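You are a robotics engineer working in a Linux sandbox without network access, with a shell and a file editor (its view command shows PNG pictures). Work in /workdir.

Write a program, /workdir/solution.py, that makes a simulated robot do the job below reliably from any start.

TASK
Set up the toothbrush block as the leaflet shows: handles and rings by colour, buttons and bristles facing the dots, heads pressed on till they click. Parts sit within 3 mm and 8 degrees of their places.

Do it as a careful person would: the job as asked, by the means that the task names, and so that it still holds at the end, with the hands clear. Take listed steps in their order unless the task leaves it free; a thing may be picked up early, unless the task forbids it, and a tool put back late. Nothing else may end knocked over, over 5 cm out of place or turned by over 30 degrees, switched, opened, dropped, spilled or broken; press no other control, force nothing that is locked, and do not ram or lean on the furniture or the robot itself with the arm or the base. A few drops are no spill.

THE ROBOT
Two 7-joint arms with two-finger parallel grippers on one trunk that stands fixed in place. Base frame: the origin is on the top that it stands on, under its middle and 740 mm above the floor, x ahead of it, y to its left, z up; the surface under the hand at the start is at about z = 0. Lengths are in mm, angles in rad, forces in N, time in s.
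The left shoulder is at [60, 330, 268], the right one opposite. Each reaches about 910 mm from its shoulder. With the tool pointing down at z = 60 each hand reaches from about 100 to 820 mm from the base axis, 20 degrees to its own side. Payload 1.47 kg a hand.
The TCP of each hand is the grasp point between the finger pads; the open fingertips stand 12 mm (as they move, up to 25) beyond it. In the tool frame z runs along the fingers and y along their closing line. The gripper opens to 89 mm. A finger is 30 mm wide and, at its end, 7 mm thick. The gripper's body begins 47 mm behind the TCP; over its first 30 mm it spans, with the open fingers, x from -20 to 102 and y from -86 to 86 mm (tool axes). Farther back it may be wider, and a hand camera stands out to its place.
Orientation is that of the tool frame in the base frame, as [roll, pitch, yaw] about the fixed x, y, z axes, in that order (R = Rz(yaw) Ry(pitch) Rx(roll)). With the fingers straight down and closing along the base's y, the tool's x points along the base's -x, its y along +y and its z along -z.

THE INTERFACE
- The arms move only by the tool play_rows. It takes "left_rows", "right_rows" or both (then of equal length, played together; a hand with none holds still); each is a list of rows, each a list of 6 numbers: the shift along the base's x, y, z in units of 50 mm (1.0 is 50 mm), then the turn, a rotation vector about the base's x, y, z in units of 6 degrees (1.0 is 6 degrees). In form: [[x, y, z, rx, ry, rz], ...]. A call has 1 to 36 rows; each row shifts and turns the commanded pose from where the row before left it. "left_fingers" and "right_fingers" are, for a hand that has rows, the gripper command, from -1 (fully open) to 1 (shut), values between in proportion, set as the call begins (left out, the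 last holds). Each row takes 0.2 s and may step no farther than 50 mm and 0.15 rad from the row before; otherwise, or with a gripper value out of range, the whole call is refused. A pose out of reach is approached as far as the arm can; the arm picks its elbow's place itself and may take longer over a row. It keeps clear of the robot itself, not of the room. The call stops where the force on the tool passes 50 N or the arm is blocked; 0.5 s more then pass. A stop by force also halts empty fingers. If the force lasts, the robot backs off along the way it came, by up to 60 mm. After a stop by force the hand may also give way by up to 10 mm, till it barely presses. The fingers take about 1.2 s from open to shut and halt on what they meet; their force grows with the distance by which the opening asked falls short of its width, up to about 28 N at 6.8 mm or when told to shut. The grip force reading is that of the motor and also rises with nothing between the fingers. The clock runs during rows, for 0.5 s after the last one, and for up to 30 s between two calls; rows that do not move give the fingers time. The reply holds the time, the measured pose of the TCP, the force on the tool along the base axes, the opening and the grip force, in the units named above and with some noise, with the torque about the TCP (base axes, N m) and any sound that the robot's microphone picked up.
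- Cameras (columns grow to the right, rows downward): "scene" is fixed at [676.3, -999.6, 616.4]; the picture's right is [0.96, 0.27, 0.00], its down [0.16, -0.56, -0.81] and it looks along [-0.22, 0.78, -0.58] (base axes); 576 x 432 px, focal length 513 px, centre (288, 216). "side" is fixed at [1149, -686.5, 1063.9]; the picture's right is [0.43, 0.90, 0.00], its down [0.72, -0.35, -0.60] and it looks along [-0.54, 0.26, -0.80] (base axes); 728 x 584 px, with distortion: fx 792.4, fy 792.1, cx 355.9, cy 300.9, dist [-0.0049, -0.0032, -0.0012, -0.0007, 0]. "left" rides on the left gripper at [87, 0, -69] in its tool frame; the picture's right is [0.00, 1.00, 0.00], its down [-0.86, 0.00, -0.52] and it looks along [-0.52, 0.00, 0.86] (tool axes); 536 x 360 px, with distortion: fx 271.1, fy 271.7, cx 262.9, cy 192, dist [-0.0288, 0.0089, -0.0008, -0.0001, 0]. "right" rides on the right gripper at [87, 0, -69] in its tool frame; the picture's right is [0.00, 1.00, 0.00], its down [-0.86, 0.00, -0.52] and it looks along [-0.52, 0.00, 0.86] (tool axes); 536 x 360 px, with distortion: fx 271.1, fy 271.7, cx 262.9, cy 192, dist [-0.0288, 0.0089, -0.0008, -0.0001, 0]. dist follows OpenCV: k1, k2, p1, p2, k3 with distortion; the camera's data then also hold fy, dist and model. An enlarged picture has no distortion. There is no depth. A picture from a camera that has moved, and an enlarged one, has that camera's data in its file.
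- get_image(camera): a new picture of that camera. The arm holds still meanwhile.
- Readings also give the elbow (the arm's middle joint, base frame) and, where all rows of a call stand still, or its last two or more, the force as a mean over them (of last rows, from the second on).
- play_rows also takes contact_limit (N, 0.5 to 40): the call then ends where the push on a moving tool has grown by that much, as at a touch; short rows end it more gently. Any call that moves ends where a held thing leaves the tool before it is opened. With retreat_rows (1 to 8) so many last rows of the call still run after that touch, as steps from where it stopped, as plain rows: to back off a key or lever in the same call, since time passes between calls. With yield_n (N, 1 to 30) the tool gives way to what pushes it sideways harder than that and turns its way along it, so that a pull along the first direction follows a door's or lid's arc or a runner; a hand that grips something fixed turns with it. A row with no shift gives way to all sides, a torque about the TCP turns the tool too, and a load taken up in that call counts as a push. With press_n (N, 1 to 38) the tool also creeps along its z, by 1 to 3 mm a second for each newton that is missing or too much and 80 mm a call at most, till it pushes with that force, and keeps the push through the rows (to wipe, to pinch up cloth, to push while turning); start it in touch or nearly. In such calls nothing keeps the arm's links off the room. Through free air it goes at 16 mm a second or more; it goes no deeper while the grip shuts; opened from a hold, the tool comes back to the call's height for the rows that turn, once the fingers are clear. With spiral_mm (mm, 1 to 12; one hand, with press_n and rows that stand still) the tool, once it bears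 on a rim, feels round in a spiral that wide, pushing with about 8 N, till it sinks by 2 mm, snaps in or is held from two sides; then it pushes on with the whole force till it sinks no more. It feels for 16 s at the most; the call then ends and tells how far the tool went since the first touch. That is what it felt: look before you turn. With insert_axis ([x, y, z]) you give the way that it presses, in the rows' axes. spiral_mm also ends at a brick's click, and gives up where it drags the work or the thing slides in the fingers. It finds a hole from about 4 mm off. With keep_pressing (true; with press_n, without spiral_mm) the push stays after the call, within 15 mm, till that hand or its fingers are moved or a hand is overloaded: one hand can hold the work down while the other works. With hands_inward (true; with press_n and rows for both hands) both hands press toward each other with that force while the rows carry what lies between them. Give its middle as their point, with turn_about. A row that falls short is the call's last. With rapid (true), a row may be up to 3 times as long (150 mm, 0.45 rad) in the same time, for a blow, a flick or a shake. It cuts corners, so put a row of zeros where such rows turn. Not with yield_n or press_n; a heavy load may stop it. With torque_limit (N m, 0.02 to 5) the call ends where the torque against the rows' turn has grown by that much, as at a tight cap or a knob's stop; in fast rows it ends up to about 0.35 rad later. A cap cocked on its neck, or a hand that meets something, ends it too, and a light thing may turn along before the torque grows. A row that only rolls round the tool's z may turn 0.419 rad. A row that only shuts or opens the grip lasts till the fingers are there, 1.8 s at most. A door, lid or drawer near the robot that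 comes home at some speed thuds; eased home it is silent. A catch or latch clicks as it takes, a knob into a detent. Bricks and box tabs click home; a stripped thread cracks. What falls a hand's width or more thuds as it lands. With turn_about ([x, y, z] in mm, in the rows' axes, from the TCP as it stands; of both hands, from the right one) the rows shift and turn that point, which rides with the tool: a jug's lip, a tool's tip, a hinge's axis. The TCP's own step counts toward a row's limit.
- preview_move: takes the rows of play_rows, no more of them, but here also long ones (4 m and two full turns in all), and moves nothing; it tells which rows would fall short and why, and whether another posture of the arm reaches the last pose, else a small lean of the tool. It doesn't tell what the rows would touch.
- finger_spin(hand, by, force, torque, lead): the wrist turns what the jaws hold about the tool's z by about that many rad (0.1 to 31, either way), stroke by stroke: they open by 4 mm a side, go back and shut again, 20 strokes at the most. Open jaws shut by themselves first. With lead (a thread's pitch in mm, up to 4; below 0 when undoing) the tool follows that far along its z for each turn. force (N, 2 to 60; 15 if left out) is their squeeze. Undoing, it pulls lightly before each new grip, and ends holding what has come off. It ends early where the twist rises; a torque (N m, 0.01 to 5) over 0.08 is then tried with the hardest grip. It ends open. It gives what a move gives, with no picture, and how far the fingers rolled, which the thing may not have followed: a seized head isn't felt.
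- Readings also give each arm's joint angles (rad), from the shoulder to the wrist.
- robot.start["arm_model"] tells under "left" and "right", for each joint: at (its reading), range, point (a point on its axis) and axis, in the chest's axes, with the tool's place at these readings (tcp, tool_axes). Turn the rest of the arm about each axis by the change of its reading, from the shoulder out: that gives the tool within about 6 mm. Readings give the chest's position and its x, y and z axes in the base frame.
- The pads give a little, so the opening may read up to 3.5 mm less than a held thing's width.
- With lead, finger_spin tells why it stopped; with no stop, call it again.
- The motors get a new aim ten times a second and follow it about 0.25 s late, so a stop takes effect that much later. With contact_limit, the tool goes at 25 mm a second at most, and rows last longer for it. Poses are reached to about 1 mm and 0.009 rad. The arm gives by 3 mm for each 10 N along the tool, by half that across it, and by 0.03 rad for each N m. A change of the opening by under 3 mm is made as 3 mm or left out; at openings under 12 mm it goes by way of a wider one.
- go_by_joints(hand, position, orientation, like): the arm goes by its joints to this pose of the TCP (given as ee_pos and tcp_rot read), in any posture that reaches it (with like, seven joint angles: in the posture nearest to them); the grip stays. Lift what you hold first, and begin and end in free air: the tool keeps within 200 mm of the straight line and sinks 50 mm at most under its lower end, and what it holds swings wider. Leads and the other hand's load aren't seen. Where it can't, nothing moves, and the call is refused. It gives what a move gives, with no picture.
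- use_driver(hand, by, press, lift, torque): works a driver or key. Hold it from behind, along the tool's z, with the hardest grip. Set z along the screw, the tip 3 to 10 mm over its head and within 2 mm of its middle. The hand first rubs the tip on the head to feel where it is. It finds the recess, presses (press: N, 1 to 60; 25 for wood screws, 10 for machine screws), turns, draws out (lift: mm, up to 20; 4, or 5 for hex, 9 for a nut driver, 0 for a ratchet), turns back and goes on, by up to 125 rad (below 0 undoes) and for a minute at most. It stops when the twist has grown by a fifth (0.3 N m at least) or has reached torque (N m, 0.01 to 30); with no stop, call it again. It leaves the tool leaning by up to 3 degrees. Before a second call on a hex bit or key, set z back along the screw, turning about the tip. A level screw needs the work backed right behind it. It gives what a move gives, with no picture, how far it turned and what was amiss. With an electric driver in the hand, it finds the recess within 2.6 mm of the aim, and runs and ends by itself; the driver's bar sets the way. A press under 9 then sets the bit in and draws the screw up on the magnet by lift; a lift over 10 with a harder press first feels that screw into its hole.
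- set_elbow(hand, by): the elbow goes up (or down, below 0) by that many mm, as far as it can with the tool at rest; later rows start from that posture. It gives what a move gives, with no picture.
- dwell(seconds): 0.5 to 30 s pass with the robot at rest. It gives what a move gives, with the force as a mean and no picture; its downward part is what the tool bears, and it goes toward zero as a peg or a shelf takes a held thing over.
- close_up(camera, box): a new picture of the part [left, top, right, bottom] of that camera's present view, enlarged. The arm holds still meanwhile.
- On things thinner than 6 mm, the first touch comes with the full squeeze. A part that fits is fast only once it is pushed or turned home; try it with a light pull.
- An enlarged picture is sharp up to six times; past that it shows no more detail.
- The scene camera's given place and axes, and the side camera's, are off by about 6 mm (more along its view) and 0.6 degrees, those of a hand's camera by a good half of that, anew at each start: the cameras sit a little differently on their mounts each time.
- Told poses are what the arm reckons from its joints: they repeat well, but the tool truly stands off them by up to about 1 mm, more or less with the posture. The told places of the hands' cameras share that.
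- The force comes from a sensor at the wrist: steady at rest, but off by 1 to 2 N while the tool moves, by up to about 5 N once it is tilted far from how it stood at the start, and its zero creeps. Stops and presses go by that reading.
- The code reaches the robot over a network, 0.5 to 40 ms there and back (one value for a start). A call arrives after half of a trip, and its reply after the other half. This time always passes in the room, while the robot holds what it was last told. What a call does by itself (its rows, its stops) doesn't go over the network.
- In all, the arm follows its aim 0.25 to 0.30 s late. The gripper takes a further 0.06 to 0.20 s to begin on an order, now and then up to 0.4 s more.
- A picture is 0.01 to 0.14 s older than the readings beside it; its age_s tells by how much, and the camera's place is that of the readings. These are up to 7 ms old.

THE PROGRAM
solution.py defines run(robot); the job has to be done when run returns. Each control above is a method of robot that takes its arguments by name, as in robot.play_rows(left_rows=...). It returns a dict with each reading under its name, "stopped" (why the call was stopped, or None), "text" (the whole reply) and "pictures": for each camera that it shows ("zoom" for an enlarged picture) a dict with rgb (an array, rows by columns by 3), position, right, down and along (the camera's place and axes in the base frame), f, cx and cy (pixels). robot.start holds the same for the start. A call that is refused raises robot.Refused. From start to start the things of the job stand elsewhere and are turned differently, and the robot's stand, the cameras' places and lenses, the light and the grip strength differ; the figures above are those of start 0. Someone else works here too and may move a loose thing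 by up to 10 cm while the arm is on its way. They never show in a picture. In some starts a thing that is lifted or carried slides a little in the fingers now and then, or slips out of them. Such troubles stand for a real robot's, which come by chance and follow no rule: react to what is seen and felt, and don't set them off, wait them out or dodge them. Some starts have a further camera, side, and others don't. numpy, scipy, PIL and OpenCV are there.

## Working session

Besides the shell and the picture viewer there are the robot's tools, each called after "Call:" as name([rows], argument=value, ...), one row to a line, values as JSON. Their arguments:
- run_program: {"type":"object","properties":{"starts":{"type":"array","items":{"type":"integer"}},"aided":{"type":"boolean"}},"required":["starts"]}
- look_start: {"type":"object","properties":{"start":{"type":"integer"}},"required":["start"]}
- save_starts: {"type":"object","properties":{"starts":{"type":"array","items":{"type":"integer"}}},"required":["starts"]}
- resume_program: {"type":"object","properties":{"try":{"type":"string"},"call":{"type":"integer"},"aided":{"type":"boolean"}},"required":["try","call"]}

Start 0 reads:
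clock: 0.0
left_ee_pos: [461.5, -30.0, 327.3]
left_tcp_rot: [3.141, 0.002, 3.141]
left_wrist_force: [0.0, 0.0, 0.0]
left_moment: [0.0, 0.0, 0.0]
left_grip_width: 88.7
left_grip_force: 0.1
left_joint angles: [0.51, 0.22, 0.258, 1.491, -0.058, 1.436, -2.372]
left_elbow: [152.8, 263.1, 543.0]
right_ee_pos: [413.3, -489.6, 309.4]
right_tcp_rot: [3.141, 0.002, -3.14]
right_wrist_force: [0.0, 0.0, 0.0]
right_moment: [0.0, 0.0, 0.0]
right_grip_width: 88.7
right_grip_force: 0.1
right_joint angles: [-1.049, -0.368, 0.525, 2.121, 0.187, 1.346, 2.545]
right_elbow: [51.0, -262.1, 558.0]
chest position: [-0.1, 0.1, 267.8]
chest axes: [[1.0, 0.0004, 0.0], [-0.0004, 1.0, 0.0], [0.0, 0.0, 1.0]]
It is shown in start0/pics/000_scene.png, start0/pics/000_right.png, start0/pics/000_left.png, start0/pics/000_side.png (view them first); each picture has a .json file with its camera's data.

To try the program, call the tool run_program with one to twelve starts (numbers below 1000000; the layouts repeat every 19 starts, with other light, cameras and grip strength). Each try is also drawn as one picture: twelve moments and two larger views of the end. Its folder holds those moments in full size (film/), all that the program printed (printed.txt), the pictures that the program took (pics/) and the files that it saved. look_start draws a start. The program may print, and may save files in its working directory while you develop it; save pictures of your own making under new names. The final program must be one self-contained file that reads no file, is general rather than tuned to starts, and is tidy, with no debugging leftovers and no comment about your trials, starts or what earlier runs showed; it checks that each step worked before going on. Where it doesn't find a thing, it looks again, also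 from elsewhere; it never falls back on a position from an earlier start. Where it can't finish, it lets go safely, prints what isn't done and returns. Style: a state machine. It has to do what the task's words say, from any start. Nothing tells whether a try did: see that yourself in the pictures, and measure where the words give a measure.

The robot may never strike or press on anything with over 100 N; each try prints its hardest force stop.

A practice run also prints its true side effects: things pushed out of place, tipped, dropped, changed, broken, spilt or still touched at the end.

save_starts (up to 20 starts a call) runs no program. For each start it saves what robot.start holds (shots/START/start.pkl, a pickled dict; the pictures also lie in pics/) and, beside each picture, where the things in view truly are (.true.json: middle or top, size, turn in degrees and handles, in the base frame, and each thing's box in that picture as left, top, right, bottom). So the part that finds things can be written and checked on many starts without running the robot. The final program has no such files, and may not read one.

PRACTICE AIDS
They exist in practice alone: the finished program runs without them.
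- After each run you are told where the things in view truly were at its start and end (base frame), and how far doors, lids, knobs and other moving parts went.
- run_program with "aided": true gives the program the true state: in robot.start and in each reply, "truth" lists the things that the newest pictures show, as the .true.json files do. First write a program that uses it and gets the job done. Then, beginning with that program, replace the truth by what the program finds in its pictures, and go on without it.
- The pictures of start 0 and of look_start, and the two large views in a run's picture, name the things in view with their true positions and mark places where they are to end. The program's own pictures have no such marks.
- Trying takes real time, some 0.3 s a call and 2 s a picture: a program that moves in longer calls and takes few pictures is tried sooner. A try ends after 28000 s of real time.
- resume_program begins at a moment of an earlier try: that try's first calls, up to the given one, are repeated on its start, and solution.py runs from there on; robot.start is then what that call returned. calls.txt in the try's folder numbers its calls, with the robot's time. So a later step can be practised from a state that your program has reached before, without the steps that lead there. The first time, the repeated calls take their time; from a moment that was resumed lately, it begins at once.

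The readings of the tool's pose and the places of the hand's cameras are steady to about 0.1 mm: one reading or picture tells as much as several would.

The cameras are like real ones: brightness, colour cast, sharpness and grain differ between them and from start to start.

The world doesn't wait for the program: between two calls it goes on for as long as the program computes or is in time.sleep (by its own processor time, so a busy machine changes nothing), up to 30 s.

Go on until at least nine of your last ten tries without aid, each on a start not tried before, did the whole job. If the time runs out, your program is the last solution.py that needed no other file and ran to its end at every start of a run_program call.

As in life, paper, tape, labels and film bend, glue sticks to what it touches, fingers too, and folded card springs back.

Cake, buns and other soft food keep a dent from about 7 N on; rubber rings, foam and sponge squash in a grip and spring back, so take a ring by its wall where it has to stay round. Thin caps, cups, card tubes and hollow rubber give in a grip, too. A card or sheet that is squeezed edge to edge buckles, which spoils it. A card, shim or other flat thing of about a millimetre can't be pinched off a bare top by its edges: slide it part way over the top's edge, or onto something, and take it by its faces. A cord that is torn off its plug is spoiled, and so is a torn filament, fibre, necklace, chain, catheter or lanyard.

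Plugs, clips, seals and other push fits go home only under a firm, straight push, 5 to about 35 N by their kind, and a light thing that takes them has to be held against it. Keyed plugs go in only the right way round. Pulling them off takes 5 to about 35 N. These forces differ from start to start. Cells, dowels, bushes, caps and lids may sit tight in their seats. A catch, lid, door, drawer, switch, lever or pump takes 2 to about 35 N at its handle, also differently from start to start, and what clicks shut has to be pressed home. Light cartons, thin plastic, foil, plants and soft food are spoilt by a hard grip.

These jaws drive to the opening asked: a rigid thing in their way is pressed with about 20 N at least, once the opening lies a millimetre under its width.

```bash
cd /workdir; ls -laR . | head -50; cat start0/pics/*.json; nproc; free -g; python3 -V
```

```text
.:
total 16
drwxr-xr-x  4 agent agent 4096 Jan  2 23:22 .
drwxr-xr-x 22 root  root  4096 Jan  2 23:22 ..
drwxr-xr-x  2 agent agent 4096 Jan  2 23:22 pics
drwxr-xr-x  3 agent agent 4096 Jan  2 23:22 start0

./pics:
total 8
drwxr-xr-x 2 agent agent 4096 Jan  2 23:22 .
drwxr-xr-x 4 agent agent 4096 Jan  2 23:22 ..

./start0:
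total 12
drwxr-xr-x 3 agent agent 4096 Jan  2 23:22 .
drwxr-xr-x 4 agent agent 4096 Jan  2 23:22 ..
drwxr-xr-x 2 agent agent 4096 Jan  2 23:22 pics

./start0/pics:
total 1584
drwxr-xr-x 2 agent agent   4096 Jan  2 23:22 .
drwxr-xr-x 3 agent agent   4096 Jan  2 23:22 ..
-rw-r--r-- 1 agent agent    269 Jan  1  1970 000_left.json
-rw-r--r-- 1 agent agent 309855 Jan  1  1970 000_left.png
-rw-r--r-- 1 agent agent    273 Jan  1  1970 000_right.json
-rw-r--r-- 1 agent agent 257681 Jan  1  1970 000_right.png
-rw-r--r-- 1 agent agent    195 Jan  1  1970 000_scene.json
-rw-r--r-- 1 agent agent 363230 Jan  1  1970 000_scene.png
-rw-r--r-- 1 agent agent    278 Jan  1  1970 000_side.json
-rw-r--r-- 1 agent agent 661880 Jan  1  1970 000_side.png
{"position": [375.0, -29.8, 396.2], "right": [0.001, 1.0, 0.0006], "down": [0.8555, -0.0012, 0.5178], "along": [0.5178, -0.0, -0.8555], "f": 271.1, "cx": 262.9, "cy": 192.0, "fy": 271.7, "dist": [-0.0288, 0.0089, -0.0008, -0.0001, 0], "model": "radial", "age_s": 0.017}{"position": [326.4, -489.7, 378.5], "right": [0.0001, 1.0, 0.0003], "down": [0.8556, -0.0002, 0.5178], "along": [0.5178, 0.0002, -0.8556], "f": 271.1, "cx": 262.9, "cy": 192.0, "fy": 271.7, "dist": [-0.0288, 0.0089, -0.0008, -0.0001, 0], "model": "radial", "age_s": 0.033}{"position": [676.3, -999.6, 616.4], "right": [0.9625, 0.2713, 0.0], "down": [0.1585, -0.5624, -0.8115], "along": [-0.2202, 0.7811, -0.5843], "f": 512.7, "cx": 288.0, "cy": 216.0, "age_s": 0.117}{"position": [1149.0, -686.5, 1063.9], "right": [0.4337, 0.9011, 0.0], "down": [0.7177, -0.3454, -0.6047], "along": [-0.5449, 0.2623, -0.7965], "f": 792.4, "cx": 355.9, "cy": 300.9, "fy": 792.1, "dist": [-0.0049, -0.0032, -0.0012, -0.0007, 0], "model": "radial", "age_s": 0.129}2
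               total        used        free      shared  buff/cache   available
Mem:               3           0           3           0           0           3
Swap:              0           0           0
Python 3.13.15
```

View /workdir/start0/pics/000_scene.png

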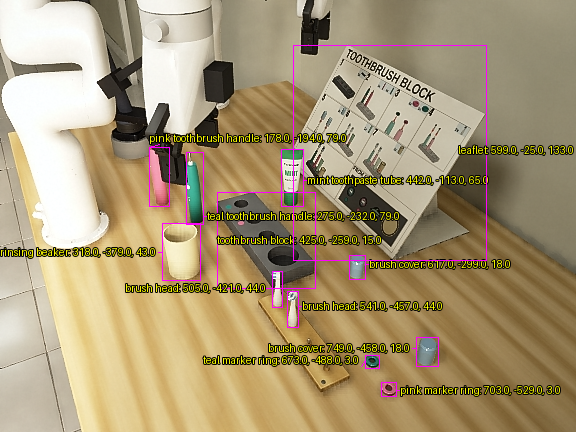

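View /workdir/start0/pics/000_right.png

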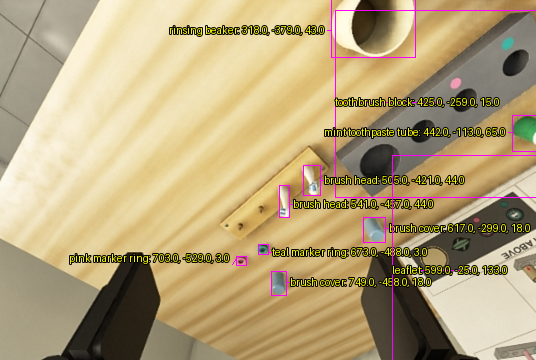

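View /workdir/start0/pics/000_left.png

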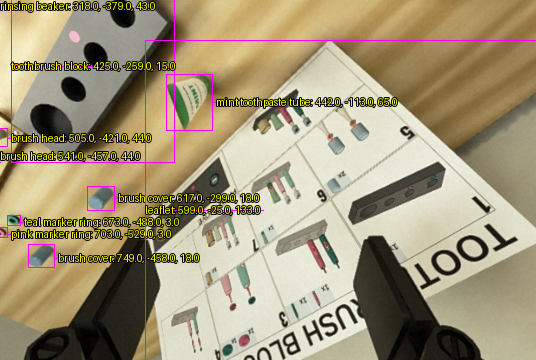

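View /workdir/start0/pics/000_side.png

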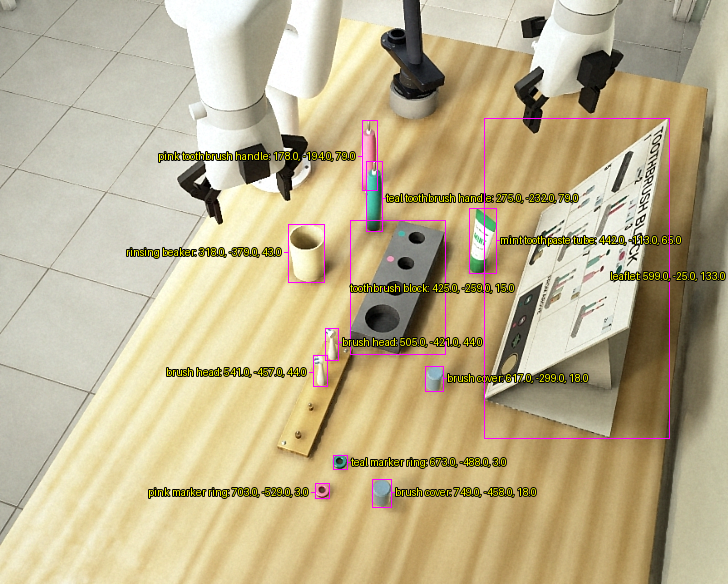

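Call:
save_starts(starts=[0,1,2,3,4,5,6,7,8,9,10,11,12,13,14,15,16,17,18])

```text
shots/0: start.pkl, pics/000_scene.true.json, pics/000_right.true.json, pics/000_left.true.json, pics/000_side.true.json
shots/1: start.pkl, pics/000_scene.true.json, pics/000_right.true.json, pics/000_left.true.json, pics/000_side.true.json
shots/2: start.pkl, pics/000_scene.true.json, pics/000_right.true.json, pics/000_left.true.json, pics/000_side.true.json
shots/3: start.pkl, pics/000_scene.true.json, pics/000_right.true.json, pics/000_left.true.json, pics/000_side.true.json
shots/4: start.pkl, pics/000_scene.true.json, pics/000_right.true.json, pics/000_left.true.json, pics/000_side.true.json
shots/5: start.pkl, pics/000_scene.true.json, pics/000_right.true.json, pics/000_left.true.json, pics/000_side.true.json
shots/6: start.pkl, pics/000_scene.true.json, pics/000_right.true.json, pics/000_left.true.json, pics/000_side.true.json
shots/7: start.pkl, pics/000_scene.true.json, pics/000_right.true.json, pics/000_left.true.json, pics/000_side.true.json
shots/8: start.pkl, pics/000_scene.true.json, pics/000_right.true.json, pics/000_left.true.json, pics/000_side.true.json
shots/9: start.pkl, pics/000_scene.true.json, pics/000_right.true.json, pics/000_left.true.json, pics/000_side.true.json
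shots/10: start.pkl, pics/000_scene.true.json, pics/000_right.true.json, pics/000_left.true.json, pics/000_side.true.json
shots/11: start.pkl, pics/000_scene.true.json, pics/000_right.true.json, pics/000_left.true.json, pics/000_side.true.json
shots/12: start.pkl, pics/000_scene.true.json, pics/000_right.true.json, pics/000_left.true.json, pics/000_side.true.json
shots/13: start.pkl, pics/000_scene.true.json, pics/000_right.true.json, pics/000_left.true.json, pics/000_side.true.json
shots/14: start.pkl, pics/000_scene.true.json, pics/000_right.true.json, pics/000_left.true.json, pics/000_side.true.json
shots/15: start.pkl, pics/000_scene.true.json, pics/000_right.true.json, pics/000_left.true.json, pics/000_side.true.json
shots/16: start.pkl, pics/000_scene.true.json, pics/000_right.true.json, pics/000_left.true.json, pics/000_side.true.json
shots/17: start.pkl, pics/000_scene.true.json, pics/000_right.true.json, pics/000_left.true.json, pics/000_side.true.json
shots/18: start.pkl, pics/000_scene.true.json, pics/000_right.true.json, pics/000_left.true.json, pics/000_side.true.json
```

```bash
cd /workdir; ls -R shots | head -40; cat shots/0/pics/*side*.true.json; python3 -c "
import pickle
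d=pickle.load(open('shots/0/start.pkl','rb'))
for k,v in d.items():
    if k=='pictures':
        for c,p in v.items(): print(c,{a:(b if a!='rgb' else b.shape) for a,b in p.items()})
    else: print(k,repr(v))
"; pip list 2>/dev/null
```

```text
shots:
0
1
10
11
12
13
14
15
16
17
18
2
3
4
5
6
7
8
9

shots/0:
pics
start.pkl

shots/0/pics:
000_left.json
000_left.png
000_left.true.json
000_right.json
000_right.png
000_right.true.json
000_scene.json
000_scene.png
000_scene.true.json
000_side.json
000_side.png
000_side.true.json

shots/1:
{"time_s": 0.0, "things": [{"name": "toothbrush block", "centre": [425.0, -259.0, 15.0], "size": [256.0, 84.0, 30.0], "yaw": -46.0, "tilt": 0, "foot_top_z": [0.0, 30.0], "box": [350, 220, 445, 354]}, {"name": "teal toothbrush handle", "centre": [275.0, -232.0, 79.0], "size": [27.0, 27.0, 158.0], "yaw": -19.0, "tilt": 0, "foot_top_z": [0.0, 158.0], "box": [366, 161, 382, 231]}, {"name": "teal marker ring", "centre": [673.0, -488.0, 3.0], "size": [20.0, 20.0, 6.0], "yaw": -168.0, "tilt": 0, "foot_top_z": [0.0, 6.0], "box": [333, 455, 347, 469]}, {"name": "brush cover", "centre": [617.0, -299.0, 18.0], "size": [27.0, 27.0, 36.0], "yaw": -72.0, "tilt": 0, "foot_top_z": [0.0, 36.0], "box": [425, 366, 443, 391]}, {"name": "pink toothbrush handle", "centre": [178.0, -194.0, 79.0], "size": [27.0, 27.0, 158.0], "yaw": -92.0, "tilt": 0, "foot_top_z": [0.0, 158.0], "box": [362, 120, 377, 190]}, {"name": "pink marker ring", "centre": [703.0, -529.0, 3.0], "size": [20.0, 20.0, 6.0], "yaw": 134.0, "tilt": 0, "foot_top_z": [0.0, 6.0], "box": [315, 483, 329, 498]}, {"name": "brush cover", "centre": [749.0, -458.0, 18.0], "size": [27.0, 27.0, 36.0], "yaw": 25.0, "tilt": 0, "foot_top_z": [0.0, 36.0], "box": [372, 479, 391, 507]}, {"name": "rinsing beaker", "centre":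 [318.0, -379.0, 43.0], "size": [59.0, 59.0, 85.0], "yaw": -4.0, "tilt": 0, "foot_top_z": [0.0, 85.0], "box": [288, 224, 324, 282]}, {"name": "mint toothpaste tube", "centre": [442.0, -113.0, 65.0], "size": [46.0, 30.0, 130.0], "yaw": -166.0, "tilt": 0, "foot_top_z": [0.0, 130.0], "box": [469, 208, 496, 273]}, {"name": "brush head", "centre": [505.0, -421.0, 44.0], "size": [15.0, 16.0, 69.0], "yaw": -75.0, "tilt": 0, "foot_top_z": [10.0, 79.0], "box": [325, 328, 338, 360]}, {"name": "brush head", "centre": [541.0, -457.0, 44.0], "size": [15.0, 16.0, 69.0], "yaw": -10.0, "tilt": 0, "foot_top_z": [10.0, 79.0], "box": [313, 355, 327, 386]}, {"name": "leaflet", "centre": [599.0, -25.0, 133.0], "size": [420.0, 193.0, 265.0], "yaw": -46.0, "tilt": 0, "foot_top_z": [0.0, 265.0], "box": [484, 118, 669, 438]}]}stopped None
text 'clock: 0.0\nleft_ee_pos: [461.5, -30.0, 327.3]\nleft_tcp_rot: [3.141, 0.002, 3.141]\nleft_wrist_force: [0.0, 0.0, 0.0]\nleft_moment: [0.0, 0.0, 0.0]\nleft_grip_width: 88.7\nleft_grip_force: 0.1\nleft_joint angles: [0.51, 0.22, 0.258, 1.491, -0.058, 1.436, -2.372]\nleft_elbow: [152.8, 263.1, 543.0]\nright_ee_pos: [413.3, -489.6, 309.4]\nright_tcp_rot: [3.141, 0.002, -3.14]\nright_wrist_force: [0.0, 0.0, 0.0]\nright_moment: [0.0, 0.0, 0.0]\nright_grip_width: 88.7\nright_grip_force: 0.1\nright_joint angles: [-1.049, -0.368, 0.525, 2.121, 0.187, 1.346, 2.545]\nright_elbow: [51.0, -262.1, 558.0]\nchest position: [-0.1, 0.1, 267.8]\nchest axes: [[1.0, 0.0004, 0.0], [-0.0004, 1.0, 0.0], [0.0, 0.0, 1.0]]'
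clock 0.0
left_ee_pos [461.5, -30.0, 327.3]
left_tcp_rot [3.141, 0.002, 3.141]
left_wrist_force [0.0, 0.0, 0.0]
left_moment [0.0, 0.0, 0.0]
left_grip_width 88.7
left_grip_force 0.1
left_joint angles [0.51, 0.22, 0.258, 1.491, -0.058, 1.436, -2.372]
left_elbow [152.8, 263.1, 543.0]
right_ee_pos [413.3, -489.6, 309.4]
right_tcp_rot [3.141, 0.002, -3.14]
right_wrist_force [0.0, 0.0, 0.0]
right_moment [0.0, 0.0, 0.0]
right_grip_width 88.7
right_grip_force 0.1
right_joint angles [-1.049, -0.368, 0.525, 2.121, 0.187, 1.346, 2.545]
right_elbow [51.0, -262.1, 558.0]
chest position [-0.1, 0.1, 267.8]
chest axes [[1.0, 0.0004, 0.0], [-0.0004, 1.0, 0.0], [0.0, 0.0, 1.0]]
scene {'position': array([ 676.3, -999.6,  616.4]), 'right': array([0.9625, 0.2713, 0.    ]), 'down': array([ 0.1585, -0.5624, -0.8115]), 'along': array([-0.2202,  0.7811, -0.5843]), 'f': 512.7, 'cx': 288.0, 'cy': 216.0, 'age_s': 0.117, 'rgb': (432, 576, 3)}
right {'position': array([ 326.4, -489.7,  378.5]), 'right': array([1.e-04, 1.e+00, 3.e-04]), 'down': array([ 8.556e-01, -2.000e-04,  5.178e-01]), 'along': array([ 5.178e-01,  2.000e-04, -8.556e-01]), 'f': 271.1, 'cx': 262.9, 'cy': 192.0, 'fy': 271.7, 'dist': array([-0.0288,  0.0089, -0.0008, -0.0001,  0.    ]), 'model': 'radial', 'age_s': 0.033, 'rgb': (360, 536, 3)}
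left {'position': array([375. , -29.8, 396.2]), 'right': array([1.e-03, 1.e+00, 6.e-04]), 'down': array([ 0.8555, -0.0012,  0.5178]), 'along': array([ 0.5178, -0.    , -0.8555]), 'f': 271.1, 'cx': 262.9, 'cy': 192.0, 'fy': 271.7, 'dist': array([-0.0288,  0.0089, -0.0008, -0.0001,  0.    ]), 'model': 'radial', 'age_s': 0.017, 'rgb': (360, 536, 3)}
side {'position': array([1149. , -686.5, 1063.9]), 'right': array([0.4337, 0.9011, 0.    ]), 'down': array([ 0.7177, -0.3454, -0.6047]), 'along': array([-0.5449,  0.2623, -0.7965]), 'f': 792.4, 'cx': 355.9, 'cy': 300.9, 'fy': 792.1, 'dist': array([-0.0049, -0.0032, -0.0012, -0.0007,  0.    ]), 'model': 'radial', 'age_s': 0.129, 'rgb': (584, 728, 3)}
arm_model {'left': {'at': [0.50999, 0.22078, 0.25848, 1.49051, -0.05725, 1.4371, -2.3719], 'range': [[-3.05433, 3.05433], [-2.02458, 2.05949], [-3.05433, 3.05433], [-0.05236, 3.15905], [-3.05433, 3.05433], [-1.65806, 3.10669], [-3.05433, 3.05433]], 'point': [[60.0, 330.0, 0.0], [60.0, 330.0, 0.0], [116.0, 298.7, 285.9], [152.7, 262.8, 274.8], [406.8, 22.5, 306.1], [406.8, 22.5, 306.1], [461.4, -30.4, 209.1]], 'axis': [[0.0, 0.0, -1.0], [0.4882, 0.8728, 0.0], [-0.1911, 0.1069, -0.9757], [0.6896, 0.722, -0.056], [-0.7116, 0.69, 0.1327], [0.6962, 0.7179, 0.0008], [-0.001, -0.0001, 1.0]], 'slides': [False, False, False, False, False, False, False], 'tcp': [461.6, -30.4, 59.3], 'tool_axes': [[-1.0, 0.0003, -0.001], [0.0003, 1.0, 0.0001], [0.001, 0.0001, -1.0]]}, 'right': {'at': [-1.04912, -0.36826, 0.52465, 2.12075, 0.18658, 1.34582, 2.54521], 'range': [[-3.05433, 3.05433], [-2.02458, 2.05949], [-3.05433, 3.05433], [-0.05236, 3.15905], [-3.05433, 3.05433], [-1.65806, 3.10669], [-3.05433, 3.05433]], 'point': [[60.0, -330.0, 0.0], [60.0, -330.0, 0.0], [7.4, -238.5, 273.4], [51.4, -262.2, 289.7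], [349.8, -447.2, 288.0], [349.8, -447.2, 288.0], [412.8, -489.9, 191.1]], 'axis': [[0.0, 0.0, 1.0], [0.867, 0.4983, 0.0], [-0.1794, 0.3121, 0.9329], [0.5175, 0.8365, -0.1804], [0.8071, -0.5471, -0.2219], [0.5612, 0.8277, 0.0005], [0.0013, -0.0002, -1.0]], 'slides': [False, False, False, False, False, False, False], 'tcp': [413.0, -489.9, 41.3], 'tool_axes': [[-1.0, -0.0005, -0.0013], [-0.0005, 1.0, -0.0002], [0.0013, -0.0002, -1.0]]}}
```

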